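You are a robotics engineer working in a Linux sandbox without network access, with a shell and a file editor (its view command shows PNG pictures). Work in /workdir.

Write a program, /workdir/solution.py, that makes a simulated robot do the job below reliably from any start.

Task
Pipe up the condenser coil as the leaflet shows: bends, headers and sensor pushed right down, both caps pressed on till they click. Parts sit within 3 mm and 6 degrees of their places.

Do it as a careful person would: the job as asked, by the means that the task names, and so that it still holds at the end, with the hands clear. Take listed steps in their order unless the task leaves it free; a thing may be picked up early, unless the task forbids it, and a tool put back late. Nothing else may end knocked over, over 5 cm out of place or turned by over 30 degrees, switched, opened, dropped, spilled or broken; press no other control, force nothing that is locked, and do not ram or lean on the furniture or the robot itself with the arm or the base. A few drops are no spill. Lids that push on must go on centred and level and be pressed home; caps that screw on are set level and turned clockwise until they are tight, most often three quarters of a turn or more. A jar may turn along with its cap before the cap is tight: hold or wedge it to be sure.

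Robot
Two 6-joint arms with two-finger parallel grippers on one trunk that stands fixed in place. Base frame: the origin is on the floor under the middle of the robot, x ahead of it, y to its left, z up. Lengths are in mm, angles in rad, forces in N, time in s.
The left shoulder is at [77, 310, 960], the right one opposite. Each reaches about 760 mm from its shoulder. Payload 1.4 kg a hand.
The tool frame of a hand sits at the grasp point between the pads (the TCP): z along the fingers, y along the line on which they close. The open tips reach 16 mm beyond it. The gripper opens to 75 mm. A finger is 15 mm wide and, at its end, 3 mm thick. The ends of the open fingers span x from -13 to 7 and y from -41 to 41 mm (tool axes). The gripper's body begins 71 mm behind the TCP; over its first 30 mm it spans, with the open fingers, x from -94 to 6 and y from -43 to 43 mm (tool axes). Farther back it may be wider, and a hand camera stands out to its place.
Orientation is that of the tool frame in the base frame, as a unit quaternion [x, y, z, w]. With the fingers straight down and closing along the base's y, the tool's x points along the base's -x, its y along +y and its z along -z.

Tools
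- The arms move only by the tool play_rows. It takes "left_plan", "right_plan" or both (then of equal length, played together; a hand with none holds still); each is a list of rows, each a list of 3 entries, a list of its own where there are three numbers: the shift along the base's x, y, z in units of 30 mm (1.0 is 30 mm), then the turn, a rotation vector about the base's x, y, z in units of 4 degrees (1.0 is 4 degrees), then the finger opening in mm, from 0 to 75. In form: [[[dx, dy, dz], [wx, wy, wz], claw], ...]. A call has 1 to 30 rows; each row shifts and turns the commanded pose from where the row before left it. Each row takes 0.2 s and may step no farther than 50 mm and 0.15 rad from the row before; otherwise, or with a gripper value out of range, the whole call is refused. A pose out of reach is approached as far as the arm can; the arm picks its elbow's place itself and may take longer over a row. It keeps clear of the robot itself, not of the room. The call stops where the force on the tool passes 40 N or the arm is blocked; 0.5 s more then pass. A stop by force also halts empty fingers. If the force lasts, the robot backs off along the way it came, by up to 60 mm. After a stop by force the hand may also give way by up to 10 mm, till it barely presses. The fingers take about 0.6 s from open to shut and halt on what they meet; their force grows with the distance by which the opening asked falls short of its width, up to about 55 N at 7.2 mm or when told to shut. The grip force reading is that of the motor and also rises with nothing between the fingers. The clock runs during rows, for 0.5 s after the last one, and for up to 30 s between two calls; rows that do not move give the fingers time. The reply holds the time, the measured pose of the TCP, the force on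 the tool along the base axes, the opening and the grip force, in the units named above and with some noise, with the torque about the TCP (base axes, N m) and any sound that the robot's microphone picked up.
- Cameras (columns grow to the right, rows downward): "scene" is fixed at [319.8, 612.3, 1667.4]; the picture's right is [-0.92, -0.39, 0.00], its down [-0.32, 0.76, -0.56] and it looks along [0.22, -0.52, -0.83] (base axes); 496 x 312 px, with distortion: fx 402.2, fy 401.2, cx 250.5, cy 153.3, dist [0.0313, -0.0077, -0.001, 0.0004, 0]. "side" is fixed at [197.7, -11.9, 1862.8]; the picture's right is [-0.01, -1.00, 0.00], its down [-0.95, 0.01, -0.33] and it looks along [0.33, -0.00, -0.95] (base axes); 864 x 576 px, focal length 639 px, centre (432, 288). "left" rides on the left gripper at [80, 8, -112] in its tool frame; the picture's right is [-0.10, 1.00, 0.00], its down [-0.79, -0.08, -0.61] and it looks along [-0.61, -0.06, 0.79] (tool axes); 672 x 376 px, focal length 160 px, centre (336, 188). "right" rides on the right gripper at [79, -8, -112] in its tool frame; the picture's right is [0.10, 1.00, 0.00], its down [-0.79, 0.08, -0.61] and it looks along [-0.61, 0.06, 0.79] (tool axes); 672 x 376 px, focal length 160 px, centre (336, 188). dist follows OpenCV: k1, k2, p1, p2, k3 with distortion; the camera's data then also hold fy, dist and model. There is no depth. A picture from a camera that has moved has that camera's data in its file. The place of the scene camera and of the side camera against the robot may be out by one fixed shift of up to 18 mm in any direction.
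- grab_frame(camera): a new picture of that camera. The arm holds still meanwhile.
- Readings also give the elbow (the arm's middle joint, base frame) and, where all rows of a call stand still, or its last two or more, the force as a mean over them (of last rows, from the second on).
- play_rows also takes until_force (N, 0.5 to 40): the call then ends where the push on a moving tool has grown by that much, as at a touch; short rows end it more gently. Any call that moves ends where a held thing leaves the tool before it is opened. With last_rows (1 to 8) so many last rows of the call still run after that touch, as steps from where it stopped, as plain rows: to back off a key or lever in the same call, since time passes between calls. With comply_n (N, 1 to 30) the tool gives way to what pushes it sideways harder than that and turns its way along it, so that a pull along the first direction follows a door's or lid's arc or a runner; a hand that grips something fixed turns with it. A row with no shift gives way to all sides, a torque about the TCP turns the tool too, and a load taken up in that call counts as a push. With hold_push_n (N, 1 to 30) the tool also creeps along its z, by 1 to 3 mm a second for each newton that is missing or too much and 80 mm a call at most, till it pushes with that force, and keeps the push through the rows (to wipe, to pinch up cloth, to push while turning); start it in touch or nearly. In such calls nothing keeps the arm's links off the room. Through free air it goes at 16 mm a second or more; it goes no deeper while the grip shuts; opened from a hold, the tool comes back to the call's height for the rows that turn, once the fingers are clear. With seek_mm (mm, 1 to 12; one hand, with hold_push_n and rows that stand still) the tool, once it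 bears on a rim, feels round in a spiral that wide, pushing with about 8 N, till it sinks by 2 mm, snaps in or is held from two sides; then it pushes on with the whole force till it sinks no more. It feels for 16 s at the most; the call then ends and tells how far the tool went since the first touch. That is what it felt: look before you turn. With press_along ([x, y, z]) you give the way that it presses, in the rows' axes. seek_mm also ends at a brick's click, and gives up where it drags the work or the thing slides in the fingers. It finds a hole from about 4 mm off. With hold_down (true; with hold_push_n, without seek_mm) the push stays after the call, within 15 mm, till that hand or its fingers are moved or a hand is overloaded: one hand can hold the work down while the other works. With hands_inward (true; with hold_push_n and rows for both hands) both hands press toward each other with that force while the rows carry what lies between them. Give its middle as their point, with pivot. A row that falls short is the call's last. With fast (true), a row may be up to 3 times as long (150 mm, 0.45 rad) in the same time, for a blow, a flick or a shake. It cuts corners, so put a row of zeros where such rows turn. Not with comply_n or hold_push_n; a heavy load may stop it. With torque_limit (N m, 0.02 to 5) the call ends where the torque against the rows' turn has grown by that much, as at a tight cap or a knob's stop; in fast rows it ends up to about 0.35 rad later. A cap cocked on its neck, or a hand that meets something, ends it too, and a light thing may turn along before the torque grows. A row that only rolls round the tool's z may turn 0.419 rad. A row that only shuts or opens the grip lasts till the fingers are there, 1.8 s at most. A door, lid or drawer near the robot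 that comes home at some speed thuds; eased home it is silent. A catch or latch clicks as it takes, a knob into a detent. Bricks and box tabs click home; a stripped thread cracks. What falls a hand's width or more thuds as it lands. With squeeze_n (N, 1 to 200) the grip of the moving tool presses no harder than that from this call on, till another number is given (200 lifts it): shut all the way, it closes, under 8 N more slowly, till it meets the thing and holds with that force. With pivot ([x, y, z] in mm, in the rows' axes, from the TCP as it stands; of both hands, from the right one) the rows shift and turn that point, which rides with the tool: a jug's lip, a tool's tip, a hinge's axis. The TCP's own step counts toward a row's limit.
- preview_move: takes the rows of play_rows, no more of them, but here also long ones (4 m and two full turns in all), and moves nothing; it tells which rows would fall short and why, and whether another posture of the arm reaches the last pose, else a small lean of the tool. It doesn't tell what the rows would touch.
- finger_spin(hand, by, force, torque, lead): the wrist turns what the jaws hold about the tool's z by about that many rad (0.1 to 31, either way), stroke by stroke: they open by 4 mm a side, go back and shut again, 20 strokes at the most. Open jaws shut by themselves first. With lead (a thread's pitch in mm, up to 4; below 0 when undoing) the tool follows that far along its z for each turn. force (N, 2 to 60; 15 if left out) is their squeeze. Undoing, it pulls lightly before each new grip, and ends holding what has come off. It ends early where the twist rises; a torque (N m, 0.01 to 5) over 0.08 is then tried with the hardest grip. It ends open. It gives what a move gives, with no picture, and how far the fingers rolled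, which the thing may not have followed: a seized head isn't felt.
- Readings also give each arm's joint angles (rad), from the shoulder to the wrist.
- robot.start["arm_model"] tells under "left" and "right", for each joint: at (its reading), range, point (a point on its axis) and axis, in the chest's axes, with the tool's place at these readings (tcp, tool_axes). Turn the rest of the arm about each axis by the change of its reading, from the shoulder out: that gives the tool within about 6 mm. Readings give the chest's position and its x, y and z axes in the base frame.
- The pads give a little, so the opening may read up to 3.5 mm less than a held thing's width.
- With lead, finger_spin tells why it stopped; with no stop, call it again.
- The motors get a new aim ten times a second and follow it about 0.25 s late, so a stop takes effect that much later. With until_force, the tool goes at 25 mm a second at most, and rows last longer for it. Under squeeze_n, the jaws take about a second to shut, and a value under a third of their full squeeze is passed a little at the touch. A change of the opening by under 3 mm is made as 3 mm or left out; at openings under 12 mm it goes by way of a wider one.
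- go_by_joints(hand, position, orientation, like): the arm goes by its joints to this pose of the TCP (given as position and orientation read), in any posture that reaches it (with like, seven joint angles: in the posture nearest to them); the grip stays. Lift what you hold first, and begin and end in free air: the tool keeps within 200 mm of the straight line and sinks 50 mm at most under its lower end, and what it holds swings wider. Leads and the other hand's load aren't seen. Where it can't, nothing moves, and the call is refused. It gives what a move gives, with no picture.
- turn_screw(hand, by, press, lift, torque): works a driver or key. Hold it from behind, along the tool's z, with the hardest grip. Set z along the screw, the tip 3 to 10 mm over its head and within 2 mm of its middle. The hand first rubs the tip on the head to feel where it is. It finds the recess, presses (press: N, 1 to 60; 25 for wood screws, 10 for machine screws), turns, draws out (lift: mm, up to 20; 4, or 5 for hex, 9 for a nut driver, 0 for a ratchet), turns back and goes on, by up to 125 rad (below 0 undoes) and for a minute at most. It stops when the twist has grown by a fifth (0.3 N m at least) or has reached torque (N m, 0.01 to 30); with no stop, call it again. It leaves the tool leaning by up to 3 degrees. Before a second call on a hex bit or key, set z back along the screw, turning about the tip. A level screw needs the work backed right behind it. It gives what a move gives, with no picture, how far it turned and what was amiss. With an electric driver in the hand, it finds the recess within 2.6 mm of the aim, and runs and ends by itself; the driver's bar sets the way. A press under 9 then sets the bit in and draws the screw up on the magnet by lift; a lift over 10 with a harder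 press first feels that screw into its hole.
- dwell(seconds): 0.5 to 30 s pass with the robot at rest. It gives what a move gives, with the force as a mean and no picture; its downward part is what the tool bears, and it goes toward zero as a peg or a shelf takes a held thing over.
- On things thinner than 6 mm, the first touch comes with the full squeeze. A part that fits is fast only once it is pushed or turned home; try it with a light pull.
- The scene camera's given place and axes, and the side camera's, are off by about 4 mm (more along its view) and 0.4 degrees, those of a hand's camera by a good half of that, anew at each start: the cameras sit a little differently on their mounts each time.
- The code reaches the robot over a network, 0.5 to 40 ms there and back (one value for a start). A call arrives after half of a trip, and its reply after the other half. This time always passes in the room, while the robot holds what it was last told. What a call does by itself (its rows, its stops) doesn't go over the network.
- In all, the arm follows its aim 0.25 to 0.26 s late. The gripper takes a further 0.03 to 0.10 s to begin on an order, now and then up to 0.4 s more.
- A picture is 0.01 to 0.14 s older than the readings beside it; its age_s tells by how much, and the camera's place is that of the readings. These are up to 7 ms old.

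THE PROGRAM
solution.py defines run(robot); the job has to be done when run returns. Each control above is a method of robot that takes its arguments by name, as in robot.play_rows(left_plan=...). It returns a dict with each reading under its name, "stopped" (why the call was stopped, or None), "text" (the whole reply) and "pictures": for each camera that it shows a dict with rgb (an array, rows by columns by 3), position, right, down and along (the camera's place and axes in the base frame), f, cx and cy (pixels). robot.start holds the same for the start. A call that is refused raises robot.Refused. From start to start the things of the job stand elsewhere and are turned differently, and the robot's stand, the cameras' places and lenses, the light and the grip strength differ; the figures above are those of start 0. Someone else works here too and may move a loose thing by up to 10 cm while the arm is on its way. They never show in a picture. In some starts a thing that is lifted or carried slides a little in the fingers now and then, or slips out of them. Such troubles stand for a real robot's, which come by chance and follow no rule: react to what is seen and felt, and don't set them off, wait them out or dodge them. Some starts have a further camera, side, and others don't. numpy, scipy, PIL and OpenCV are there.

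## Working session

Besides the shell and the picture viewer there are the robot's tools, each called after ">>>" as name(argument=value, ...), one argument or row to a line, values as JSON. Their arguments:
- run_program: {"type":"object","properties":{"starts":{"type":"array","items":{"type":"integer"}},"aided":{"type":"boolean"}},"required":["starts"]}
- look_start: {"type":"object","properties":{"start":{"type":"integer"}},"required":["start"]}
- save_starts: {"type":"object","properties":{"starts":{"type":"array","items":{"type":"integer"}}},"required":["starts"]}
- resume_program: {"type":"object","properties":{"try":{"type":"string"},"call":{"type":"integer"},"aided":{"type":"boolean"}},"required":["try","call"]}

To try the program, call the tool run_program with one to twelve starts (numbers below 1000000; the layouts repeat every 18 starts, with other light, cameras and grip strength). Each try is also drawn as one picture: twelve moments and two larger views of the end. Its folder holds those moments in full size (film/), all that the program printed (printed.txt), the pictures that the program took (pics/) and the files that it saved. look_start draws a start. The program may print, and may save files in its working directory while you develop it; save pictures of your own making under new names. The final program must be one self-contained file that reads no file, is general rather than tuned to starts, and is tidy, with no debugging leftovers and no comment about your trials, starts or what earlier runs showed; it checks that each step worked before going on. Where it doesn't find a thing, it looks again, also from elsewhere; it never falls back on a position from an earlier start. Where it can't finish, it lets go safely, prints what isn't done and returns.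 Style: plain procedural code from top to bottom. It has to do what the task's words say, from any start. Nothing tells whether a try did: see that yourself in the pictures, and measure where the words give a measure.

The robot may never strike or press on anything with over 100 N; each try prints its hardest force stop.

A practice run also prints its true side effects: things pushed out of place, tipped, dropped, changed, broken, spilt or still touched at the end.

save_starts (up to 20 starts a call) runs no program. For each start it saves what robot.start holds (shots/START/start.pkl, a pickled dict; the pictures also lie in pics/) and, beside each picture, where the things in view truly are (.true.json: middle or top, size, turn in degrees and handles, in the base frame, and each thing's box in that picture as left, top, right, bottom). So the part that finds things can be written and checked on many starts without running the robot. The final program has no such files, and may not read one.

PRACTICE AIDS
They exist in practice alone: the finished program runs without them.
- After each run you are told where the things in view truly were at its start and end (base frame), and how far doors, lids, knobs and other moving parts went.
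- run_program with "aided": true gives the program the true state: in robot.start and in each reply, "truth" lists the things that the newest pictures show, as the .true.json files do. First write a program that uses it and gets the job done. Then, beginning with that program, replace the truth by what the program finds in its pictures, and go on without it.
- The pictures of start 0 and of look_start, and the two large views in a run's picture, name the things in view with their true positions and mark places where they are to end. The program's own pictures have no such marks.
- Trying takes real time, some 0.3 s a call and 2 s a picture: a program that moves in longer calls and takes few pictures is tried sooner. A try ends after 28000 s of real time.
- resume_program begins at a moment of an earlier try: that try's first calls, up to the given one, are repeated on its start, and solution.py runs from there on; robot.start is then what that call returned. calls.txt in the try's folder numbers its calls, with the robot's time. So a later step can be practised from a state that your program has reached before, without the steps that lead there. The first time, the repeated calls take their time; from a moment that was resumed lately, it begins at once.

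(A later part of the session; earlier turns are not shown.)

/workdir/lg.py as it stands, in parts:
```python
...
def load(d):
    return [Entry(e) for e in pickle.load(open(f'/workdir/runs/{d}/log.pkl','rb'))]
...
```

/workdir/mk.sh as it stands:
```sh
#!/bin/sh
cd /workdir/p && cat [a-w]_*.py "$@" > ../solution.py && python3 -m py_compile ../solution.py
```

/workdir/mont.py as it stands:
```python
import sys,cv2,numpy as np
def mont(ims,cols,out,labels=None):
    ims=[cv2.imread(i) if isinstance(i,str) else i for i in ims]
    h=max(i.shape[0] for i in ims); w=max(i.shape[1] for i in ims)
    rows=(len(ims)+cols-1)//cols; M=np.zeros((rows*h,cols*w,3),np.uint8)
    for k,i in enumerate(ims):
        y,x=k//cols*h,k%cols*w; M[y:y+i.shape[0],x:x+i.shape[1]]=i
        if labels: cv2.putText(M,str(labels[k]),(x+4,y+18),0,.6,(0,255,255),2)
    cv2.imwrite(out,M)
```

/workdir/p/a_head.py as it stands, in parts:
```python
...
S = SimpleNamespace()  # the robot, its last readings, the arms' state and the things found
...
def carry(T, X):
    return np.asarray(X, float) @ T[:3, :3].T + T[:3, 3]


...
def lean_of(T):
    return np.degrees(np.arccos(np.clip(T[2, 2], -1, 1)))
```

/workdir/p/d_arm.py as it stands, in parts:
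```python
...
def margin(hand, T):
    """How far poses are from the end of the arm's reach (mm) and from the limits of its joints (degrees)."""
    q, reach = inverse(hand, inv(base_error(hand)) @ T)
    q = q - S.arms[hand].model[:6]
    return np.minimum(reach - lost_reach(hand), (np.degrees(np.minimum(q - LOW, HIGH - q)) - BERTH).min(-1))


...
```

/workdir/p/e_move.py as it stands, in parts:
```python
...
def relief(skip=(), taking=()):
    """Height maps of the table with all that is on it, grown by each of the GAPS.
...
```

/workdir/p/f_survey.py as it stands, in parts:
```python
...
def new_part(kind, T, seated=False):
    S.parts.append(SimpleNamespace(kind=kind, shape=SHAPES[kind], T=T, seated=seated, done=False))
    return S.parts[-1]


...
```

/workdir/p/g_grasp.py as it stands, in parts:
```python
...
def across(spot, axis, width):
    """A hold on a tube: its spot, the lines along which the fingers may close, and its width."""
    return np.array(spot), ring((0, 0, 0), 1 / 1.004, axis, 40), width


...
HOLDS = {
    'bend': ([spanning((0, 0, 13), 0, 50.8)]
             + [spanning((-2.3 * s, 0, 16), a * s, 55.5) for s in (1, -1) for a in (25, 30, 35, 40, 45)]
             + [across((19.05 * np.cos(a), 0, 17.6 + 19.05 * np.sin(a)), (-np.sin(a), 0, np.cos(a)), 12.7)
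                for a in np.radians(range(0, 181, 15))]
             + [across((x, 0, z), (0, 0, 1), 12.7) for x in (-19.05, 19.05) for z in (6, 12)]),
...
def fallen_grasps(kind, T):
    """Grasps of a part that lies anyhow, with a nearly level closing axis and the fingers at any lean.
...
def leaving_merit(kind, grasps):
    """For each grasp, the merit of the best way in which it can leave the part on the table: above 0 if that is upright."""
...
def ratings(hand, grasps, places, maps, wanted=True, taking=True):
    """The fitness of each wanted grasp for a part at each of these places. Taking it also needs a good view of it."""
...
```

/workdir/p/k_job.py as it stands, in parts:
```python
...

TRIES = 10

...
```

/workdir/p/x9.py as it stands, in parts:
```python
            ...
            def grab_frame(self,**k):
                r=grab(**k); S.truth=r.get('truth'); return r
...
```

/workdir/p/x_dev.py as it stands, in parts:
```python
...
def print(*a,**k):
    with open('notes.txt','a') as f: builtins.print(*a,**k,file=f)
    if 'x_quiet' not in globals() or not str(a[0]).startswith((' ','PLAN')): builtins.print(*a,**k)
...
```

View /workdir/v/a.png

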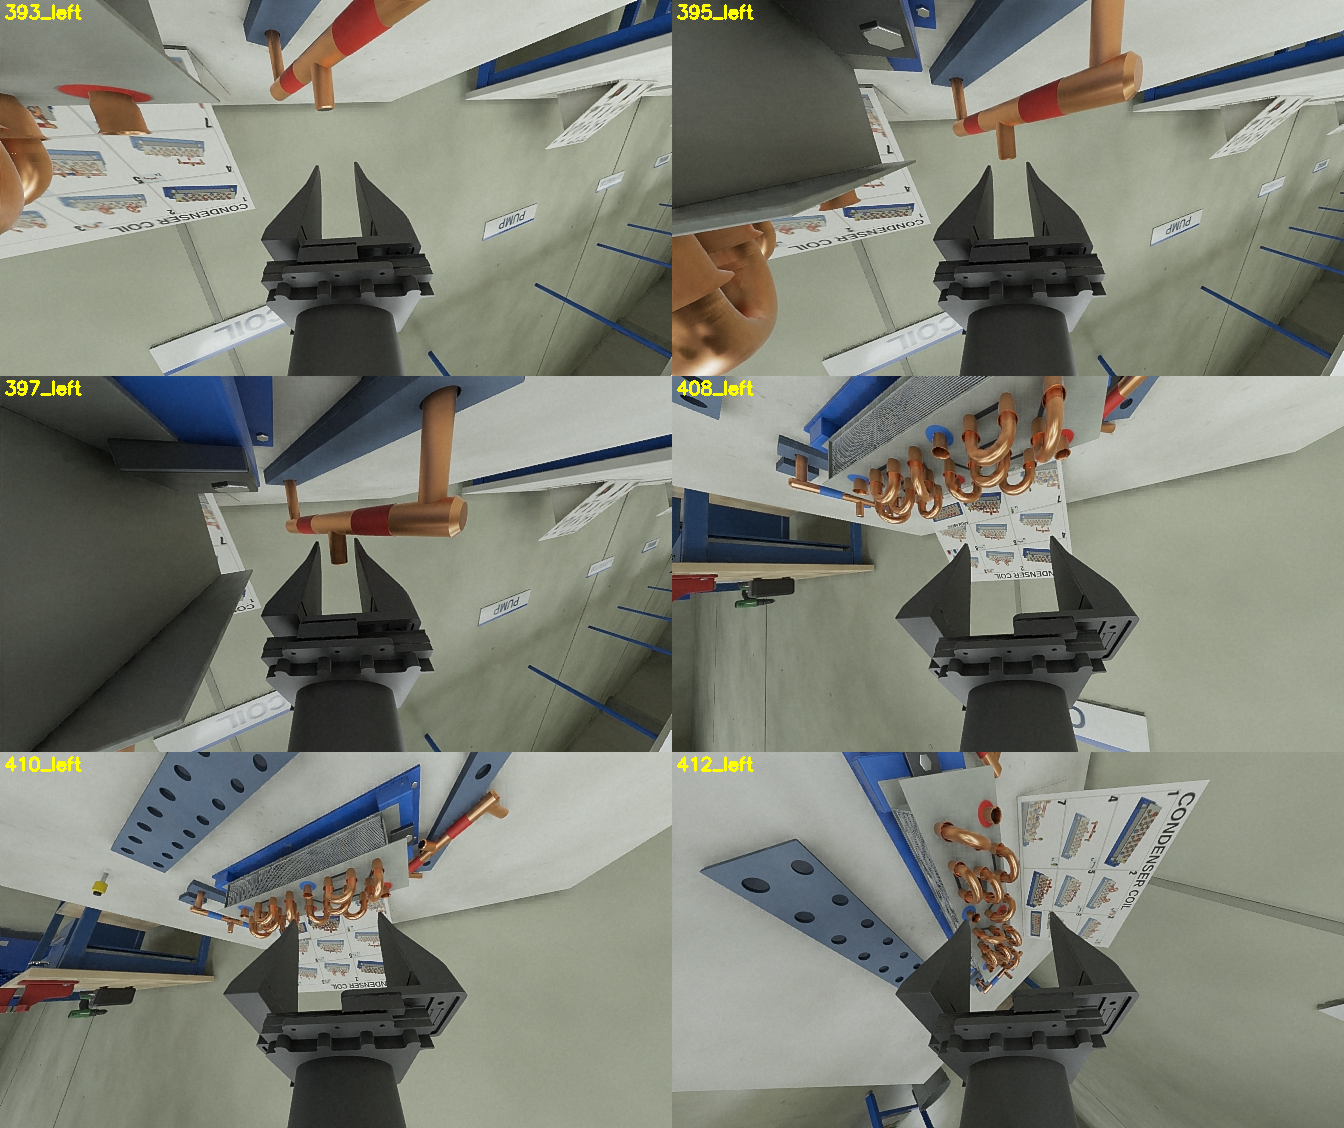

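```bash
cd /workdir && cp solution.py final_054.py && cat > solution.py <<'EOF'
def run(robot):
    print(robot.start['text'])
    for cam in ('left', 'scene', 'side'):
        r = robot.grab_frame(camera=cam)
    print([(t['name'], t['centre'], t.get('yaw')) for t in r.get('truth', []) if 'inlet' in t['name'] or 'holder' in t['name']])
EOF
```

```text
(no output)
```

>>> resume_program(
  try="054_start615",
  call=351,
  aided=true,
)

```text
start 615: the program ran to its end; ended at 1067 s after 3 calls; force stops 0; side effects: coil inlet is still touched; picture: runs/055_start615/film.png
truly, at the start (base frame, mm): copper coil bend middle [482.0, 182.0, 761.0], turned 100.0 degrees; copper coil bend middle [482.0, 87.0, 766.0], turned 3.0 degrees; copper coil bend middle [485.0, 46.0, 766.0], turned 3.0 degrees; copper coil bend middle [487.0, 4.0, 766.0], turned 3.0 degrees; copper coil bend middle [490.0, -38.0, 766.0], turned 3.0 degrees; copper coil bend middle [492.0, -80.0, 766.0], turned 3.0 degrees; copper coil bend middle [495.0, -122.0, 766.0], turned 3.0 degrees; copper coil bend middle [497.0, -164.0, 766.0], turned 3.0 degrees; copper coil bend middle [500.0, -206.0, 766.0], turned 3.0 degrees; copper coil bend middle [502.0, -248.0, 766.0], turned 3.0 degrees; inlet header middle [708.0, 255.0, 793.0], turned -20.0 degrees; outlet header middle [683.0, -265.0, 793.0], turned 9.0 degrees; yellow coil sensor middle [486.0, -394.0, 767.0], turned -92.0 degrees; red header cap middle [561.0, 242.0, 749.0], turned -120.0 degrees; blue header cap middle [765.0, -412.0, 749.0], turned -10.0 degrees
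truly, at the end (base frame, mm): copper coil bend middle [655.0, 66.0, 862.0], turned -90.0 degrees; copper coil bend middle [688.0, 86.0, 862.0], turned 90.0 degrees; copper coil bend middle [622.0, 86.0, 862.0], turned 91.0 degrees; copper coil bend middle [639.0, 133.0, 862.0], turned -30.0 degrees; copper coil bend middle [639.0, -19.0, 862.0], turned -30.0 degrees; copper coil bend middle [672.0, -133.0, 862.0], turned 30.0 degrees; copper coil bend middle [671.0, 19.0, 862.0], turned 30.0 degrees; copper coil bend middle [622.0, -67.0, 862.0], turned -90.0 degrees; copper coil bend middle [655.0, -86.0, 862.0], turned -90.0 degrees; copper coil bend middle [688.0, -66.0, 862.0], turned -90.0 degrees; inlet header middle [708.0, 255.0, 830.0], turned -20.0 degrees; outlet header middle [683.0, -265.0, 793.0], turned 9.0 degrees; yellow coil sensor middle [486.0, -394.0, 767.0], turned -92.0 degrees; red header cap middle [561.0, 242.0, 749.0], turned -120.0 degrees; blue header cap middle [765.0, -412.0, 749.0], turned -10.0 degrees; header holder block middle [700.0, 255.0, 747.0], turned -111.0 degrees
time: 1066.9
left_position: [708.8, 255.2, 850.6]
left_orientation: [-0.16, 0.834, 0.12, 0.514]
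left_contact_force: [0.2, 0.1, -0.6]
left_torque: [-0.03, 0.01, -0.02]
left_width: 14.8
left_finger_force: 55.1
left_joint angles: [0.185, 1.014, 0.0, 1.194, -0.098, 2.105, 0.257]
left_elbow: [300.2, 254.9, 1099.0]
right_position: [348.0, -361.3, 1012.1]
right_orientation: [0.03, 0.995, 0.012, 0.096]
right_contact_force: [1.5, 0.2, -0.2]
right_torque: [-0.01, -0.04, 0.03]
right_width: 26.9
right_finger_force: 0.0
right_joint angles: [-0.222, 0.087, 0.0, 1.592, 1.278, 1.51, -0.155]
right_elbow: [101.8, -309.0, 1223.1]
left joints allow a turn about the tool's z of: [2.269, -1.745]
chest position: [-0.1, 0.0, 959.9]
chest axes: [[1.0, 0.0, 0.0], [0.0, 1.0, 0.0], [0.0, 0.0, 1.0]]
[('inlet header', [708.0, 255.0, 830.0], -20.0), ('header holder block', [700.0, 255.0, 747.0], -111.0)]
```

>>> resume_program(
  try="054_start615",
  call=352,
  aided=true,
)

```text
start 615: the program ran to its end; ended at 1070 s after 3 calls; force stops 0; side effects: none; picture: runs/056_start615/film.png
truly, at the start (base frame, mm): copper coil bend middle [482.0, 182.0, 761.0], turned 100.0 degrees; copper coil bend middle [482.0, 87.0, 766.0], turned 3.0 degrees; copper coil bend middle [485.0, 46.0, 766.0], turned 3.0 degrees; copper coil bend middle [487.0, 4.0, 766.0], turned 3.0 degrees; copper coil bend middle [490.0, -38.0, 766.0], turned 3.0 degrees; copper coil bend middle [492.0, -80.0, 766.0], turned 3.0 degrees; copper coil bend middle [495.0, -122.0, 766.0], turned 3.0 degrees; copper coil bend middle [497.0, -164.0, 766.0], turned 3.0 degrees; copper coil bend middle [500.0, -206.0, 766.0], turned 3.0 degrees; copper coil bend middle [502.0, -248.0, 766.0], turned 3.0 degrees; inlet header middle [708.0, 255.0, 793.0], turned -20.0 degrees; outlet header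 middle [683.0, -265.0, 793.0], turned 9.0 degrees; yellow coil sensor middle [486.0, -394.0, 767.0], turned -92.0 degrees; red header cap middle [561.0, 242.0, 749.0], turned -120.0 degrees; blue header cap middle [765.0, -412.0, 749.0], turned -10.0 degrees
truly, at the end (base frame, mm): copper coil bend middle [655.0, 66.0, 862.0], turned -90.0 degrees; copper coil bend middle [688.0, 86.0, 862.0], turned 90.0 degrees; copper coil bend middle [622.0, 86.0, 862.0], turned 91.0 degrees; copper coil bend middle [639.0, 133.0, 862.0], turned -30.0 degrees; copper coil bend middle [639.0, -19.0, 862.0], turned -30.0 degrees; copper coil bend middle [672.0, -133.0, 862.0], turned 30.0 degrees; copper coil bend middle [671.0, 19.0, 862.0], turned 30.0 degrees; copper coil bend middle [622.0, -67.0, 862.0], turned -90.0 degrees; copper coil bend middle [655.0, -86.0, 862.0], turned -90.0 degrees; copper coil bend middle [688.0, -66.0, 862.0], turned -90.0 degrees; inlet header middle [728.0, 245.0, 762.0], turned -48.0 degrees; outlet header middle [683.0, -265.0, 793.0], turned 9.0 degrees; yellow coil sensor middle [486.0, -394.0, 767.0], turned -92.0 degrees; red header cap middle [561.0, 242.0, 749.0], turned -120.0 degrees; blue header cap middle [765.0, -412.0, 749.0], turned -10.0 degrees; header holder block middle [700.0, 256.0, 747.0], turned -110.0 degrees
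time: 1070.2
left_position: [719.6, 194.7, 928.8]
left_orientation: [0.008, 0.862, -0.013, 0.507]
left_contact_force: [0.8, 0.1, 0.5]
left_torque: [-0.01, -0.02, 0.0]
left_width: 0.0
left_finger_force: 41.3
left_joint angles: [0.185, 0.923, 0.0, 1.03, 0.129, 1.702, 0.091]
left_elbow: [287.2, 257.9, 1119.0]
right_position: [348.1, -360.9, 1011.9]
right_orientation: [0.029, 0.995, 0.013, 0.096]
right_contact_force: [-0.4, 0.6, -1.0]
right_torque: [-0.03, -0.02, 0.02]
right_width: 26.9
right_finger_force: 0.0
right_joint angles: [-0.22, 0.087, 0.0, 1.592, 1.278, 1.508, -0.157]
right_elbow: [101.8, -309.0, 1223.1]
left joints allow a turn about the tool's z of: [2.094, -1.92]
chest position: [-0.1, 0.0, 959.9]
chest axes: [[1.0, 0.0, 0.0], [0.0, 1.0, 0.0], [0.0, 0.0, 1.0]]
stopped in row 5 (left hand): the held thing left the tool; the commanded pose is now the measured one
[('inlet header', [728.0, 245.0, 762.0], -48.0), ('header holder block', [700.0, 256.0, 747.0], -110.0)]
```

```bash
cd /workdir && cp final_054.py solution.py && md5sum solution.py && ls -d runs/* | tail -4
```

```text
f33066136c483da5d577cf001c1f9791  solution.py
runs/054_start626
runs/054_start627
runs/055_start615
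runs/056_start615
```

```bash
cd /workdir && for f in x9 x9a x10 x11 x11a x7; do echo "== $f"; cat p/$f.py; done; cat ed.py; cat mock.py; cat lg.py; cat ld.py
```

```text
== x9
x_quiet=1
def drop_test(robot,which,drops):
    global play
    jobs=[]; real=play
    rng=np.random.default_rng(int(abs(sum(robot.start['left_position'])*1000+robot.start['pictures']['scene']['rgb'].sum()))%10**8)
    def fake(hand,joints,opening=None,**o):
        import inspect as I
        names=[f.function for f in I.stack(0)[1:5]]; job=next_job(jobs)
        if S.arms[hand].held and getattr(job,'drop',0) and (names[:2]==['travel','put'] or names==['glide','settle','lift','attempt'] and job.early):
            job.drop-=1; k=int(rng.integers(2,max(3,min(len(joints)-2,14)))) if names[0]=='travel' else int(rng.integers(5,len(joints)-10))
            real(hand,joints[:k]); T=part_pose(hand); real(hand,[joints[k-1]]*2,min(S.reading[hand+'_width']+12,75)); real(hand,[joints[k-1]]*2,0)
            print('DROP',job.kind,names[0],k,len(joints),T[:3,3].round(),S.reading['time'],S.reading[hand+'_width'])
            return 'dropped'
        return real(hand,joints,opening,**o)
    play=fake
    try:
        grab=robot.grab_frame
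        class Wrap:
            def __getattr__(self,n): return getattr(robot,n)
            def grab_frame(self,**k):
                r=grab(**k); S.truth=r.get('truth'); return r
        set_up(Wrap()); every=list_jobs(); jobs+=[every[k] for k in which]
        for k in drops: every[k].drop=1; every[k].early=rng.random()<0.6
        global choose
        base=choose
        def eager(parts,job,wish=None):
            fallen=[p for p in parts if lean_of(p.T)>9]
            return (fallen and base(fallen,job,wish)) or base(parts,job,wish)
        choose=eager
        work(jobs)
        use(None)
    finally:
        dump(); print('done',''.join(str(int(finished(j))) for j in jobs),S.reading['time'])
== x9a
def run(robot): drop_test(robot,[0,4,7,10,11,12,13,14],[0,4,7,10,13,14])
== x10
def run(robot):
    print(robot.start['text'])
== x11
x_quiet=1
def resumed(robot,done,only=None):
    jobs=[]
    try:
        grab=robot.grab_frame; start=dict(robot.start); start['pictures']={}
        for c in ('scene','side','left','right'):
            try: start['pictures'][c]=grab(camera=c)['pictures'][c]
            except Exception: pass
        class Wrap:
            def __getattr__(self,n): return start if n=='start' else getattr(robot,n)
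            def grab_frame(self,**k):
                r=grab(**k); S.truth=r.get('truth'); return r
        set_up(Wrap()); every=list_jobs()
        for k in done:
            j=every[k]; j.part=new_part(j.kind,j.seat); j.part.seated=j.part.done=j.entered=True
        jobs+=[j for k,j in enumerate(every) if only is None or k in only or k in done]
        work(jobs)
        use(None)
    finally:
        dump(); print('done',''.join(str(int(finished(j))) for j in jobs),S.reading['time'])
== x11a
def run(robot): resumed(robot,[0,1],[2])
== x7
def run(robot):
    S.robot, S.reading, S.arms, S.parts, S.fixtures = robot, robot.start, {}, [], []
    for hand in SIDE: set_up_arm(hand)
    v = view(robot.start['pictures']['scene'])
    T = spot_coil(v, np.array([640, 25, MOUTH]), (150, 225, 0), range(-12, 13, 4))
    S.coil = fit([v], COIL, T, spread(10, 10, .1, .01, .01, 3), (2, 1.5, 1.5)).T
    for hand in SIDE: travel(hand, rest_pose(hand))
    V=tour()
    for v in V: keep('s',v,anchored=getattr(v,'anchored',None))
    print(''.join(str(int(v.anchored)) for v in V[:12]),[S.arms[h].model[6:9].round(1) for h in SIDE]); dump()
s=None; name=None
def edit(f):
    global s,name
    if name: open(name,'w').write(s)
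    name=f
    if f: s=open(f).read()
def sub(a,b,new):
    global s
    i=s.index(a); j=s.index(b,i) if b else len(s)
    s=s[:i]+new+s[j:]
def rep(a,b):
    global s
    assert a in s,a
    s=s.replace(a,b)
import pickle,sys,numpy as np
import solution as s
class Rb:
    Refused=Exception
    def __init__(me): me.start=pickle.load(open('shots/0/start.pkl','rb'))
    def play_rows(me,**k):
        r=dict(me.start)
        for h in s.SIDE:
            p,R=s.S.cmd[h]; r[h+'_position']=p; r[h+'_orientation']=s.Rot.from_matrix(R).as_quat(); r[h+'_joint angles']=np.insert(s.ik(h,p,R)[0],2,0)
        return r
    def grab_frame(me,camera): return me.start
s.dump=lambda:0
s.run(Rb())
import glob,sys
for f in sorted(glob.glob('/workdir/p/[a-w]_*.py')): exec(compile(open(f).read(),f,'exec'))
exec(open('/workdir/p/x_dev.py').read())
from mont import mont
class Entry(dict):
    def __getitem__(e,k):
        if k=='rgb':
            r=dict.__getitem__(e,'rgb'); return cv2.imdecode(r,1)[...,::-1].copy() if r.ndim<3 else r
        if k=='v': return SimpleNamespace(T=e['T'],rgb=e['rgb'],f=e['f'],c=e['c'],dist=e['dist'],blind=e['blind'])
        return dict.__getitem__(e,k)
def load(d):
    return [Entry(e) for e in pickle.load(open(f'/workdir/runs/{d}/log.pkl','rb'))]
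def rect(v,target,width=120,size=(400,320),marks=()):
    T=v.T; z=np.array(target,float)-T[:3,3]; f=size[0]*np.linalg.norm(z)/width; z/=np.linalg.norm(z); x=np.cross(z,(0,0,1)); x/=np.linalg.norm(x); y=np.cross(z,x)
    a,b=np.meshgrid(np.arange(size[0])-size[0]/2+.5,np.arange(size[1])-size[1]/2+.5)
    D=(a[...,None]*x+b[...,None]*y+f*z)@T[:3,:3]
    im=cv2.remap(np.ascontiguousarray(v.rgb[...,::-1],np.float32),pixels(v,D).astype(np.float32),None,cv2.INTER_CUBIC).clip(0,255).astype(np.uint8)
    for P,col in marks:
        P=P-T[:3,3]
        for p in P:
            if p@z>10: cv2.circle(im,(int(p@x/(p@z)*f+size[0]/2),int(p@y/(p@z)*f+size[1]/2)),1 if size[1]>500 else 0,col,-1)
    return im
def partview(e,kind='bend',width=120,size=(400,320),coil=True):
    v=e['v']; T=e['Tp']; oth=[x for k,t in e['parts'] if t is not None and np.linalg.norm(t[:3,3]-T[:3,3])>8 for x in moved(SHAPES[k],t)]
    m=[(carry(T,outline(v,SHAPES[kind],T,oth+moved(COIL,e['coil']))[:,:3]),(0,255,0))]
    if coil: m.append((carry(e['coil'],outline(v,COIL,e['coil'],oth+moved(SHAPES[kind],T))[:,:3]),(255,255,0)))
    return rect(v,carry(T,[0,0,15]),width,size,m)
exec(open('src/base0.py').read()); exec(open('src/vis0.py').read())
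from mont import *
def bgr(e): return e[2]['pictures'][e[1]]['rgb'][...,::-1].copy()
def rect(v,target,up=(0,0,1),f=600,size=(400,400)):
    T=v['T']; z=np.array(target,float)-T[:3,3]; z/=np.linalg.norm(z); x=np.cross(z,up); x/=np.linalg.norm(x); y=np.cross(z,x)
    a,b=np.meshgrid(np.arange(size[0])-size[0]/2+.5,np.arange(size[1])-size[1]/2+.5)
    D=(a[...,None]*x+b[...,None]*y+f*z)@T[:3,:3]
    return cv2.remap(v['rgb'][...,::-1],pixels(v,D).astype(np.float32),None,cv2.INTER_CUBIC).clip(0,255).astype(np.uint8)
```

```bash
cd /workdir && cat p/c_vision.py; ls runs/056_start615/pics; cat shp.py
```

```text
# ---------------------------------------------------------------- fitting shapes to pictures

SWELL = 0.3  # how far, in pixels, blur and shading may shift all of an outline outwards or inwards


def view(picture):
    U, _, V = np.linalg.svd(np.array([picture['right'], picture['down'], picture['along']]).T)
    return SimpleNamespace(T=frame(U @ V, picture['position']), rgb=np.array(picture['rgb']), blind=[], anchored=False,
                           f=np.array([picture['f'], picture.get('fy', picture['f'])]), dist=picture.get('dist'),
                           c=np.array([picture['cx'], picture['cy']]) - 0.5)


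def pixels(v, X):
    """Where points given in the camera's axes appear in its picture."""
    x = X[..., :2] / np.maximum(X[..., 2:], 1.0)
    if v.dist is not None:
        k1, k2, p1, p2, k3 = v.dist
        a, b, r = x[..., 0], x[..., 1], np.minimum((x * x).sum(-1), 2)
        g = 1 + k1 * r + k2 * r ** 2 + k3 * r ** 3
        x = np.stack([a * g + 2 * p1 * a * b + p2 * (r + 2 * a * a), b * g + p1 * (r + 2 * b * b) + 2 * p2 * a * b], -1)
    return x * v.f + v.c


def sample(image, uv):
    flat = uv.reshape(-1, uv.shape[-2], 2).astype(np.float32)
    parts = [cv2.remap(image, flat[k:k + 30000], None, cv2.INTER_LINEAR, borderMode=cv2.BORDER_REPLICATE)
             for k in range(0, len(flat), 30000)]
    return np.concatenate(parts).reshape(uv.shape[:-1] + image.shape[2:])


def paint(v, shape, T, others, fine):
    """A map of the colour expected at each pixel (plus 16 on the shape itself), and the shape's piece outlines."""
    h, w = v.rgb.shape[:2]
    pieces, own = [*shape, *others, *v.blind], len(shape)
    ends = np.cumsum([0] + [len(X) for _, X in pieces])
    X = np.vstack([X for _, X in pieces])
    W = np.vstack([carry(T, X[:ends[own]]), X[ends[own]:]])
    C = carry(inv(v.T), W)
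    uv = pixels(v, C)
    low, high = (bound.reduceat(np.c_[uv, C[:, 2], W[:, 2]], ends[:-1]) for bound in (np.minimum, np.maximum))
    first, last = np.maximum(low[:own, :2].min(0) - 4, 0), np.minimum(high[:own, :2].max(0) + 4, (w, h))
    shown = (low[:, 2] > 12) & (high[:, :2] > first).all(1) & (low[:, :2] < last).all(1)
    beneath = (high[:, 3] - low[:, 3] < 1e-6) | (high[:, 3] < min(low[:own, 3].min(), v.T[2, 3]))
    depth = np.linalg.norm(np.add.reduceat(C, ends[:-1]), axis=1) / np.diff(ends) + 1000 * beneath
    label, hulls = np.zeros((h * fine, w * fine), np.uint8), []
    for k in sorted(np.flatnonzero(shown), key=lambda k: -depth[k]):
        rim = ends[k] + cv2.convexHull(uv[ends[k]:ends[k + 1]].astype(np.float32), returnPoints=False)[:, 0]
        colour, corners = pieces[k][0], np.round(((uv[rim] + 0.5) * fine - 0.5) * 16).astype(np.int32)
        cv2.fillConvexPoly(label, corners, int(colour + 16 * (k < own)), 8, 4)
        if k < own and colour != GREY:
            hulls.append((colour, X[rim], uv[rim]))
    return label, hulls


def outline(v, shape, T, others=(), fine=3):
    """Visible edge points, one to a pixel: rows of point (3), pixel (2), normal (2), colour inside and outside."""
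    label, hulls = paint(v, shape, T, others, fine)
    rows = [np.zeros((0, 8))]
    for colour, X, uv in hulls:
        side = np.roll(uv, -1, 0) - uv
        length = np.hypot(*side.T) + 1e-9
        along = np.r_[0, np.cumsum(length)]
        t = np.arange(0.5, along[-1], 1.0)
        k = np.searchsorted(along, t) - 1
        a = ((t - along[k]) / length[k])[:, None]
        rows.append(np.c_[X[k] * (1 - a) + np.roll(X, -1, 0)[k] * a, uv[k] + side[k] * a,
                          side[k, 1] / length[k], -side[k, 0] / length[k], np.full(len(k), colour)])
    o = np.vstack(rows)
    o = o[((o[:, 3:5] > 4) & (o[:, 3:5] < np.array(v.rgb.shape[1::-1]) - 5)).all(1)]
    offsets = np.array([-1.6, -0.6, 0.7, 1.5, 2.3])[:, None, None]
    probes = ((o[:, 3:5] + offsets * o[:, 5:7] + 0.5) * fine).astype(int)
    seen = label[probes[..., 1], probes[..., 0]]
    beyond = seen[2] % 16
    clean = (seen[:2] == o[:, 7] + 16).all(0) & (seen[2:] % 16 == beyond).all(0) & (beyond != o[:, 7]) & (beyond != HIDDEN)
    sunk = (beyond == SLATE) & (carry(T, o[:, :3])[:, 2] < BLOCK + 0.5)
    return np.c_[o, beyond][clean & ~sunk]


def contrast(o):
    """The change of hue expected across each edge point, or of brightness where the hue is alike.

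    Against the pale background brightness counts a little too, as the rim of a shiny part is often dark.
    """
    step = COLOUR[o[:, 7].astype(int)] - COLOUR[o[:, 8].astype(int)]
    bright = step.mean(1, keepdims=True)
    size = np.linalg.norm(step - bright, axis=1, keepdims=True)
    return np.where(size > 35, (step - bright) / np.maximum(size, 1) - 0.08 * (o[:, 8:] == GREY), np.sign(bright) / 4)


def edges(v, o, reach):
    """How far along its normal each edge point truly lies, and how strong the edge is there."""
    d = np.arange(-reach - 1, reach + 1.01, 0.5)
    spots = (o[:, None, 3:5] + d[:, None] * o[:, None, 5:7]).astype(np.float32)
    profile = cv2.remap(v.rgb.astype(np.float32), spots, None, cv2.INTER_CUBIC, borderMode=cv2.BORDER_REPLICATE)
    g = np.einsum('nkc,nc->nk', profile[:, :-2] - profile[:, 2:], contrast(o))
    k = np.argmax(g[:, 1:-1] * np.exp(-0.5 * (d[2:-2] / reach) ** 2), 1) + 1
    a, b, c = (g[np.arange(len(g)), k + step] for step in (-1, 0, 1))
    return d[k + 1] + 0.25 * np.clip((a - c) / np.minimum(a - 2 * b + c, -1e-6), -2, 2), b


def edge_motion(v, T, o):
    """How each edge point moves along its normal with a twist of the shape, and with a swelling of the outline."""
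    A = inv(v.T) @ T
    C, n = carry(A, o[:, :3]), o[:, 5:7] * v.f
    g = np.c_[n / C[:, 2:], -(n * C[:, :2]).sum(1) / C[:, 2] ** 2] @ A[:3, :3]
    return np.c_[g, np.cross(o[:, :3], g), np.ones(len(o))]


def fit(views, shape, T, cov, reaches=(4, 3, 2, 1.5, 1.5), others=(), expected=None):
    """Refine a pose from its outlines. cov is the doubt about the expected pose (T if none), in the shape's axes."""
    expected = T if expected is None else expected
    prior = np.zeros((7, 7))
    prior[:6, :6], prior[6, 6] = np.linalg.inv(cov), 1 / SWELL ** 2
    for reach in reaches:
        seen = [(v, o) for v, o in ((v, outline(v, shape, T, others)) for v in views) if len(o)]
        if not seen:
            return SimpleNamespace(T=expected, cov=cov, score=0.0, count=0, points=0)
        d, strength = np.hstack([edges(v, o, reach) for v, o in seen])
        J = np.vstack([edge_motion(v, T, o) for v, o in seen])
        x, x0 = np.zeros(7), np.r_[untwist(inv(T) @ expected), 0]
        for _ in range(5):
            w = np.clip((strength - 2) / 8, 0, 1) / (1 + ((d - J @ x) / (reach / 5)) ** 2) * 2 / reach ** 2
            H = J.T @ (J * w[:, None]) + prior
            x = np.linalg.solve(H, J.T @ (w * d) + prior @ x0)
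        T = T @ twist(x[:6])
    good = (abs(d - J @ x) < 0.6) & (strength > 4)
    return SimpleNamespace(T=T, cov=np.linalg.inv(H)[:6, :6], score=good.mean(), count=good.sum(), points=len(good))


def grid(span, step):
    axes = [np.arange(-(s // step), s // step + 1) * step for s in span]
    return np.stack(np.meshgrid(*axes), -1).reshape(-1, len(span))


def search(v, shape, T, cov, span, step=2, others=(), tries=3):
    """Fit a shape that may lie as far as span from T along each of the world's axes."""
    o = outline(v, shape, T, others)
    if len(o) < 10:
        return fit([v], shape, T, cov, others=others)
    o = o[::max(1, len(o) // 200)]
    shifts, soft, n = grid(span, step) @ T[:3, :3], cv2.GaussianBlur(v.rgb.astype(np.float32), (0, 0), 1.5), 1.5 * o[:, 5:7]
    uv = pixels(v, carry(inv(v.T) @ T, o[:, :3] + shifts[:, None]))
    merit = np.clip(((sample(soft, uv - n) - sample(soft, uv + n)) * contrast(o)).sum(2), -20, 20).mean(1)
    fits = []
    for _ in range(tries):
        best = shifts[merit.argmax()]
        merit[np.linalg.norm(shifts - best, axis=1) < 2.5 * step] = -99
        fits.append(fit([v], shape, T @ frame(p=best), cov, (4, 3, 3, 2, 1.5, 1.5), others, T))
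    return max(fits, key=worth)


def worth(f):
    return f.count * f.score


def hue(rgb):
    return 3 * (rgb - rgb.mean(-1, keepdims=True)) / (rgb.sum(-1, keepdims=True) + 30)


def likeness(v, colour):
    """For each pixel, how much it looks like that colour (0 to 1)."""
    if not hasattr(v, 'like'):
        h = cv2.GaussianBlur(hue(v.rgb.astype(np.float32)), (0, 0), 0.6)
        h -= np.median(h[::4, ::4].reshape(-1, 3), 0)
        size, v.like = np.linalg.norm(h, axis=-1), {}
        for c in (COPPER, RED, BLUE, YELLOW, SLATE):
            ideal = hue(COLOUR[c]).astype(np.float32)
            full = np.linalg.norm(ideal)
            angle = np.arccos(np.clip(h @ ideal / (size + 1e-6) / full, -1, 1))
            vivid = np.clip(size / full * 2.5 - 0.3, 0, 1) * (np.clip(size / full * 4 - 1.4, 0, 1) if c == BLUE else 1)
            v.like[c] = (255 * vivid * np.exp(-0.5 * (angle / 0.27) ** 2)).astype(np.uint8)
        v.like[GREY] = 255 - np.max([v.like[c] for c in (COPPER, RED, BLUE, YELLOW)], 0)
    return v.like[colour] / np.float32(255)


def coloured(v, shape, T, others):
    """How far the picture has the shape's colours where the shape should show (0 to 1)."""
    label = paint(v, shape, T, others, 1)[0]
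    inside = np.concatenate([likeness(v, colour)[label == colour + 16] for colour in (COPPER, RED, BLUE, YELLOW)])
    return inside.sum() / (len(inside) + 1)


def vacated(v, shape, old, new, others):
    """How surely the picture has bare background where a shape would show at its old pose but not at the new one (0 to 1)."""
    before, after = (paint(v, shape, T, others, 1)[0] for T in (old, new))
    bright, left = v.rgb.mean(2), (before >= 16) & (after == 0)
    return ((bright > 0.55 * np.median(bright)) * likeness(v, GREY))[left].sum() / (left.sum() + 6)


def spot_coil(v, centre, span, yaws):
    """A rough pose of the coil, from where its mouths and its five coloured rings match the picture."""
    marks = [(COPPER, m + [0, 0, -5]) for m in MOUTHS] + [(GREY, m + [0, PITCH / 2, -12]) for m in MOUTHS]
    marks += [(colour, p) for colour, c in RINGS for p in ring(c + [0, 0, PLATE], 10.5, n=10)]
    colours, points = np.array([m[0] for m in marks]), np.array([m[1] for m in marks])
    images, found = {c: likeness(v, c) for c in set(colours)}, []
    for yaw in yaws:
        for places in np.array_split(centre + grid(span, 3), 12):
            uv = pixels(v, carry(inv(v.T), places[:, None] + carry(at(0, 0, 0, yaw), points)))
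            merit = sum(sample(image, uv[:, colours == c]).sum(1) for c, image in images.items())
            found.append((merit.max(), at(*places[merit.argmax()], yaw)))
    return max(found, key=lambda f: f[0])[1]


405_left.json
405_left.png
406_scene.json
406_scene.png
407_side.json
407_side.png
exec(open('ld.py').read())
from scipy.spatial import cKDTree
RE=1.5
def shapefit(make,par,obs,free=None,its=6,sig=1.0,verbose=True):
    """obs: list of [views,T,others]"""
    par=dict(par); names=free or list(par); p0=np.array([par[n] for n in names])
    for it in range(its):
        A=np.eye(len(names))/sig**2; b=(p0-np.array([par[n] for n in names]))/sig**2; sc=[]
        for ob in obs:
            kw=ob[3] if len(ob)>3 else {}
            M=make(**{**par,**kw}); Ms=[make(**{**par,**kw,n:par[n]+.15}) for n in names]
            T,s=fit(ob[0],M,ob[1],*ob[4:5],reaches=(RE+.5,RE),others=ob[2]); ob[1]=T; sc.append((s['score'],s['rms'],s['bias']))
            Js=[];Jp=[]
            for v,o in zip(ob[0],s['o']):
                cols=[]
                for M1 in Ms:
                    o1=outline(v,M1,T,ob[2]); dist,k=cKDTree(np.c_[o1[:,3:5],o1[:,5:7]*2]).query(np.c_[o[:,3:5],o[:,5:7]*2])
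                    cols.append(np.where(dist<1.2,((o1[k,3:5]-o[:,3:5])*(o[:,5:7]+o1[k,5:7])/2).sum(1)/.15,0))
                Js.append(np.array(cols).T); Jp.append(rows_for(v,T,o))
            Js=np.vstack(Js); Jp=np.vstack(Jp); w=s['w']; d=s['res']+s['bias']
            G=np.linalg.solve(Jp.T@(Jp*w[:,None])+(np.diag(1/np.r_[ob[4][:3],np.radians(ob[4][3:])]**2) if len(ob)>4 else 1e-4*np.eye(6)),Jp.T@(Js*w[:,None])); Js=Js-Jp@G
            A+=Js.T@(Js*w[:,None]); b+=Js.T@(w*d)
        dx=np.linalg.solve(A,b)
        for n,x in zip(names,dx): par[n]+=float(np.clip(x,-1,1))
    if verbose: print({k:round(x,2) for k,x in par.items()},'sd',np.sqrt(np.diag(np.linalg.inv(A))),'score,rms,bias',np.mean(sc,0).round(3))
    return par
def coil(r1=8.3,a=3,r2=7.2,b=14,r3=6.4,h=18,R=33.,rr=13,wx=33,wy=-162,wr=5,wh=4,px=50,py0=-180,py1=165):
    M=[]; m=mouths(38.1,R)
    for c in m: M+=turned(COPPER,[(0,r1),(-a,r2),(-b,r2),(-h,r3)],c)
    for k,kind in ((0,RED),(4,RED),(19,BLUE),(23,BLUE)): M+=[(kind,ring(m[k]+[0,0,-h],rr))]
    M+=[(YELLOW,ring((wx,wy,-h),rr))]+turned(COPPER,[(wh,wr),(-h,wr)],(wx,wy,0))
    return M
def bend(P=38.1,r=6.35,H=43.,z0=0):
    zc=H-P/2-6.35; out=turned(COPPER,[(z0,r),(zc,r)],(-P/2,0,0))+turned(COPPER,[(z0,r),(zc,r)],(P/2,0,0))
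    R=[ring((P/2*np.cos(a),0,zc+P/2*np.sin(a)),r,(-np.sin(a),0,np.cos(a))) for a in np.linspace(0,np.pi,13)]
    return out+[(COPPER,np.vstack([a,b])) for a,b in zip(R,R[1:])]
def header(kind=BLUE,r=8,zc=60,L=90,b0=22,b1=52,rs=6.35,H=96,ch=2,rl=6.35,z0=10):
    X=(1,0,0); o=(0,0,zc); M=[]
    for s in (1,-1):
        M+=turned(COPPER,[(0,r),(s*b0/2,r),(s*b0,r)],o,X)+turned(kind,[(s*b0,r),(s*(b0+b1)/2,r),(s*b1,r)],o,X)+turned(COPPER,[(s*b1,r),(s*70,r),(s*(L-ch),r),(s*L,r-ch)],o,X)
        M+=turned(COPPER,[(z0,rl),(30,rl),(zc,rl)],(s*76.2,0,0))
    return M+turned(COPPER,[(zc,rs),(zc+15,rs),(H,rs)])
def sensor(rp=2.8,z1=22,z2=46,r=8,rt=5,H=54,ch=1):
    return turned(STEEL,[(0,rp),(z1,rp)])+turned(YELLOW,[(z1,r),(z2-ch,r),(z2,r-ch)])+turned(BLACK,[(z2,rt),(H,rt)])
def cap(kind=RED,r0=11,r1=10,H=18): return turned(kind,[(0,r0),(H,r1)])
def defaults(f,**k):
    import inspect
    return {**{a:p.default for a,p in inspect.signature(f).parameters.items()},**k}
def locate(v,M,T,span=(18,18,9),step=2,others=(),sigma=(30,30,30,3,3,5)):
    c=[fit([v],M,T,sigma,reaches=(4,4,3,3,2,2),others=others) for T in coarse(v,M,T,span,step,others=others)]
    return max(c,key=lambda a:a[1]['score'])
def around(v,o,s=5,pad=8,inl=None):
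    lo=o[:,3:5].min(0).astype(int)-pad; hi=o[:,3:5].max(0).astype(int)+pad
    return draw(v,o,s,(*lo,*hi),inl)
def fingers(w=75,zt=16,f0=4,f1=6,f2=6,b0=-5,b1=-20,b2=-45,b3=-70,t0=3,t1=7,t2=16,t3=28,g0=0,g1=0,u0=3,u1=5,u2=10,u3=14,zb=-52,kind=BLACK):
    st=[(zt,f0,b0,t0,u0,g0),(0,f1,b1,t1,u1,(g0*3+g1)/4),(-28,(f1+f2)/2,b2,t2,u2,(g0+2*g1)/3),(zb,f2,b3,t3,u3,g1)]; M=[]
    for s in (1,-1):
        R=[np.array([[f,s*(w/2+g),z],[f,s*(w/2+g+t),z],[b,s*(w/2+g+u),z],[b,s*(w/2+g),z]]) for z,f,b,t,u,g in st]
        M+=[(kind,np.vstack([a,b])) for a,b in zip(R,R[1:])]
    return M
def gripper(w=75,**k):
    return fingers(w,**k)+box(HIDDEN,(-94,-43,-90),(6,43,-60))+box(HIDDEN,(-100,-w/2-30,-62),(6,w/2+30,-51))+turned(HIDDEN,[(-85,30),(-150,30)],(-44,0,0))
```

```bash
cd /workdir && rm -rf p_old14 && cp -r p p_old14 && echo "def run(robot): resumed(robot,list(range(10)),[10,12])" > p/x11a.py && sed -i 's/^TRIES = 10/TRIES = 10/' p/k_job.py && cat > p/x11b.py <<'EOF'
TRIES=3
EOF
./mk.sh x_dev.py x11.py x11a.py x11b.py && cp runs/056_start615/pics/406_scene.png v/b.png && python3 -c "
import cv2
from mont import mont
a=cv2.imread('runs/056_start615/pics/406_scene.png'); b=cv2.imread('runs/056_start615/pics/407_side.png')
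mont([cv2.resize(a[120:312,60:340],None,fx=3,fy=3,interpolation=cv2.INTER_CUBIC),cv2.resize(b[100:292,200:480],None,fx=3,fy=3,interpolation=cv2.INTER_CUBIC)],2,'v/b.png')"
```

```text
(no output)
```

>>> resume_program(
  try="054_start615",
  call=352,
  aided=true,
)

```text
start 615: the program ran to its end; ended at 1241 s after 62 calls; force stops 0; side effects: none; picture: runs/057_start615/film.png
truly, at the start (base frame, mm): copper coil bend middle [482.0, 182.0, 761.0], turned 100.0 degrees; copper coil bend middle [482.0, 87.0, 766.0], turned 3.0 degrees; copper coil bend middle [485.0, 46.0, 766.0], turned 3.0 degrees; copper coil bend middle [487.0, 4.0, 766.0], turned 3.0 degrees; copper coil bend middle [490.0, -38.0, 766.0], turned 3.0 degrees; copper coil bend middle [492.0, -80.0, 766.0], turned 3.0 degrees; copper coil bend middle [495.0, -122.0, 766.0], turned 3.0 degrees; copper coil bend middle [497.0, -164.0, 766.0], turned 3.0 degrees; copper coil bend middle [500.0, -206.0, 766.0], turned 3.0 degrees; copper coil bend middle [502.0, -248.0, 766.0], turned 3.0 degrees; inlet header middle [708.0, 255.0, 793.0], turned -20.0 degrees; outlet header middle [683.0, -265.0, 793.0], turned 9.0 degrees; yellow coil sensor middle [486.0, -394.0, 767.0], turned -92.0 degrees; red header cap middle [561.0, 242.0, 749.0], turned -120.0 degrees; blue header cap middle [765.0, -412.0, 749.0], turned -10.0 degrees
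truly, at the end (base frame, mm): copper coil bend middle [655.0, 66.0, 862.0], turned -90.0 degrees; copper coil bend middle [688.0, 86.0, 862.0], turned 90.0 degrees; copper coil bend middle [622.0, 86.0, 862.0], turned 91.0 degrees; copper coil bend middle [639.0, 133.0, 862.0], turned -30.0 degrees; copper coil bend middle [639.0, -19.0, 862.0], turned -30.0 degrees; copper coil bend middle [672.0, -133.0, 862.0], turned 30.0 degrees; copper coil bend middle [671.0, 19.0, 862.0], turned 30.0 degrees; copper coil bend middle [622.0, -67.0, 862.0], turned -90.0 degrees; copper coil bend middle [655.0, -86.0, 862.0], turned -90.0 degrees; copper coil bend middle [688.0, -66.0, 862.0], turned -90.0 degrees; inlet header middle [728.0, 245.0, 762.0], turned -48.0 degrees; outlet header middle [683.0, -265.0, 793.0], turned 9.0 degrees; yellow coil sensor middle [486.0, -394.0, 767.0], turned -92.0 degrees; red header cap middle [561.0, 242.0, 749.0], turned -120.0 degrees; blue header cap middle [765.0, -412.0, 749.0], turned -10.0 degrees; sensor holder block middle [620.0, -345.0, 747.0], turned -90.0 degrees
inlet header: the part is out of reach 1220.8 []
done 111111111100 1240.5
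```

```bash
cd /workdir && cp final_054.py solution.py; d=$(ls -d runs/* | tail -1); echo $d; cat $d/notes.txt | cut -c1-250
```

```text
runs/057_start615
    survey [('inlet header', 1)] out 0.60 0.83 red 0.91 0.94 blu 0.90 0.85 sen 0.67 0.65
    maybe inlet header 0.62 [714.74 243.01 768.29]
    stray inlet header 0.73 1172 [755.28 278.26 752.35] [ 0.   -0.98  0.2 ] flat 0.47 784
    credit inlet header 1201 0.75 0.72
inlet header: the part is out of reach 1220.8 []
done 111111111100 1240.5
```

View /workdir/v/b.png

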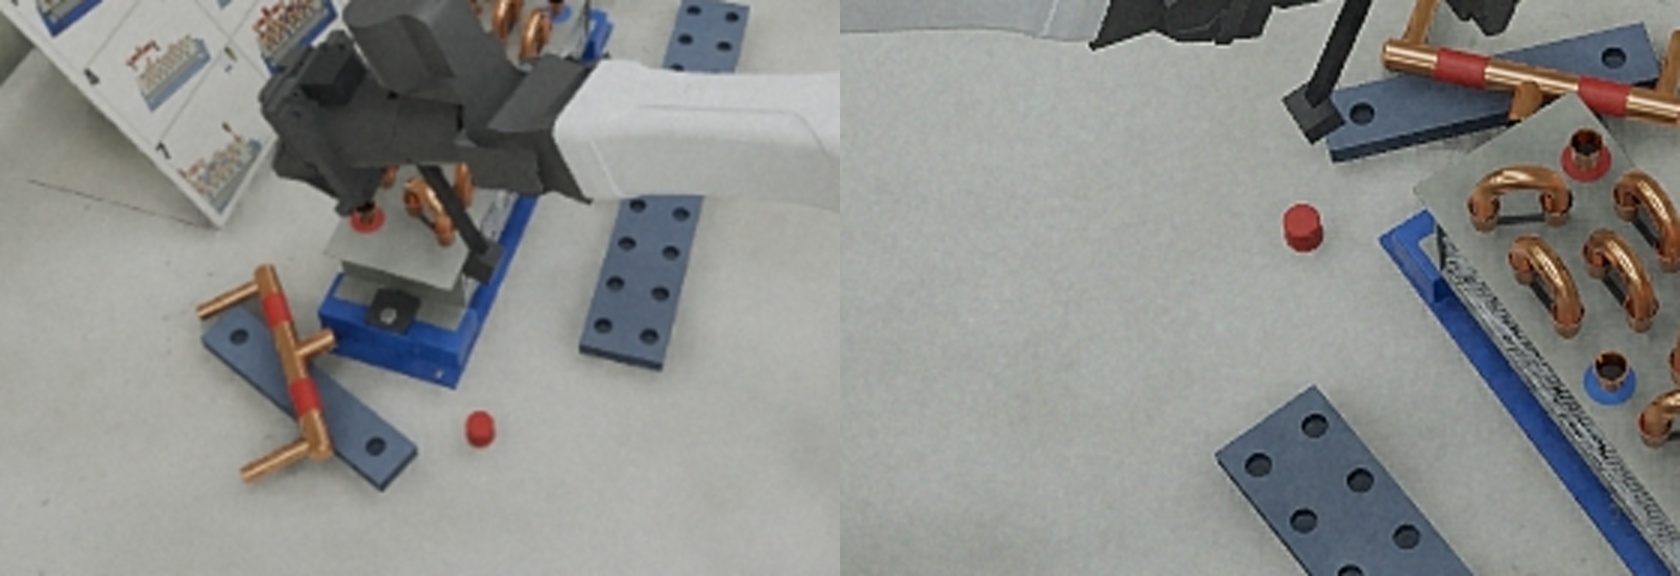

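```bash
cd /workdir && cat > t83.py <<'EOF'
exec(open('lg.py').read())
import time
def restore(d,e,extra=()):
    S.coil,S.fixtures,S.parts,S.random=e['coil'],e['fixtures'],[],np.random.default_rng(0)
    S.arms={h:SimpleNamespace(model=m,drift=np.eye(4),slack=np.zeros(6),held=None) for h,m in e['models'].items()}
    for k,T in e['parts']:
        if T is not None: new_part(k,T,T[2,3]>820)
if __name__=='__main__':
    L=load('057_start615'); e=[e for e in L if e['tag']=='stray'][-1]; restore(0,e)
    part=new_part('inlet header',e['Tp']); print(part.T.round(2), carry(part.T,[[-88,0,60],[88,0,60],[-76,0,0],[76,0,0]]))
    w=19
    cands={'stub':across((0,0,83),(0,0,1),15.8)}
    for x in (-62,-55,-40,-25,25,40,55,62): cands['tube%d'%x]=across((x,0,60),(1,0,0),19)
    for x in (-76.2,76.2):
        for z in (12,25,38): cands['leg%d_%d'%(x,z)]=across((x,0,z),(0,0,1),12.7)
    before=relief(taking=[part])
    for n,h in cands.items():
        HOLDS['inlet header']=[h]; G=fallen_grasps('inlet header',part.T)
        r=ratings('left',G,[part.T],before)[0]; g=G[r.argmax()]; T=part.T@g.T
        print(n,len(G),r.max().round(),(r>0).sum(),'tilt',round(180-lean_of(T)),'open',g.opening,'dip',g.dip,'margin',margin('left',T[None]).round(),'leave',leaving_merit('inlet header',[g]))
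EOF
python3 t83.py
```

```text
[[ -0.67  -0.15  -0.73 755.28]
 [  0.75  -0.13  -0.65 278.26]
 [  0.    -0.98   0.2  752.35]
 [  0.     0.     0.     1.  ]] [[770.11 173.48 764.42]
 [652.84 304.72 764.61]
 [805.92 221.59 752.27]
 [704.63 334.93 752.44]]
stub 1440 -1000.0 0 tilt 40 open 31.8 dip 3 margin [-32.] leave [100.]
tube-62 1152 -1000.0 0 tilt 41 open 35 dip 3 margin [-95.] leave [0.]
tube-55 1152 -1000.0 0 tilt 41 open 35 dip 3 margin [-90.] leave [0.]
tube-40 1152 -1000.0 0 tilt 41 open 35 dip 3 margin [-82.] leave [0.]
tube-25 1152 -1000.0 0 tilt 41 open 35 dip 3 margin [-73.] leave [0.]
tube25 1152 2.0 1 tilt 50 open 35 dip 3 margin [9.] leave [-1000.]
tube40 1152 7.0 2 tilt 46 open 35 dip 3 margin [10.] leave [-1000.]
tube55 1152 15.0 3 tilt 46 open 35 dip 3 margin [19.] leave [-1000.]
tube62 1152 -5.0 0 tilt 46 open 35 dip 3 margin [23.] leave [-1000.]
leg-76_12 1440 -1015.0 0 tilt 19 open 28.7 dip 3 margin [-195.] leave [-1000.]
leg-76_25 1440 -1000.0 0 tilt 16 open 28.7 dip 3 margin [-223.] leave [-1000.]
leg-76_38 1440 -1000.0 0 tilt 43 open 28.7 dip 3 margin [-87.] leave [100.]
leg76_12 1440 -30.0 0 tilt 47 open 28.7 dip 3 margin [8.] leave [100.]
leg76_25 1440 -21.0 0 tilt 47 open 28.7 dip 3 margin [17.] leave [100.]
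leg76_38 1440 -988.0 0 tilt 53 open 28.7 dip 3 margin [24.] leave [100.]
```

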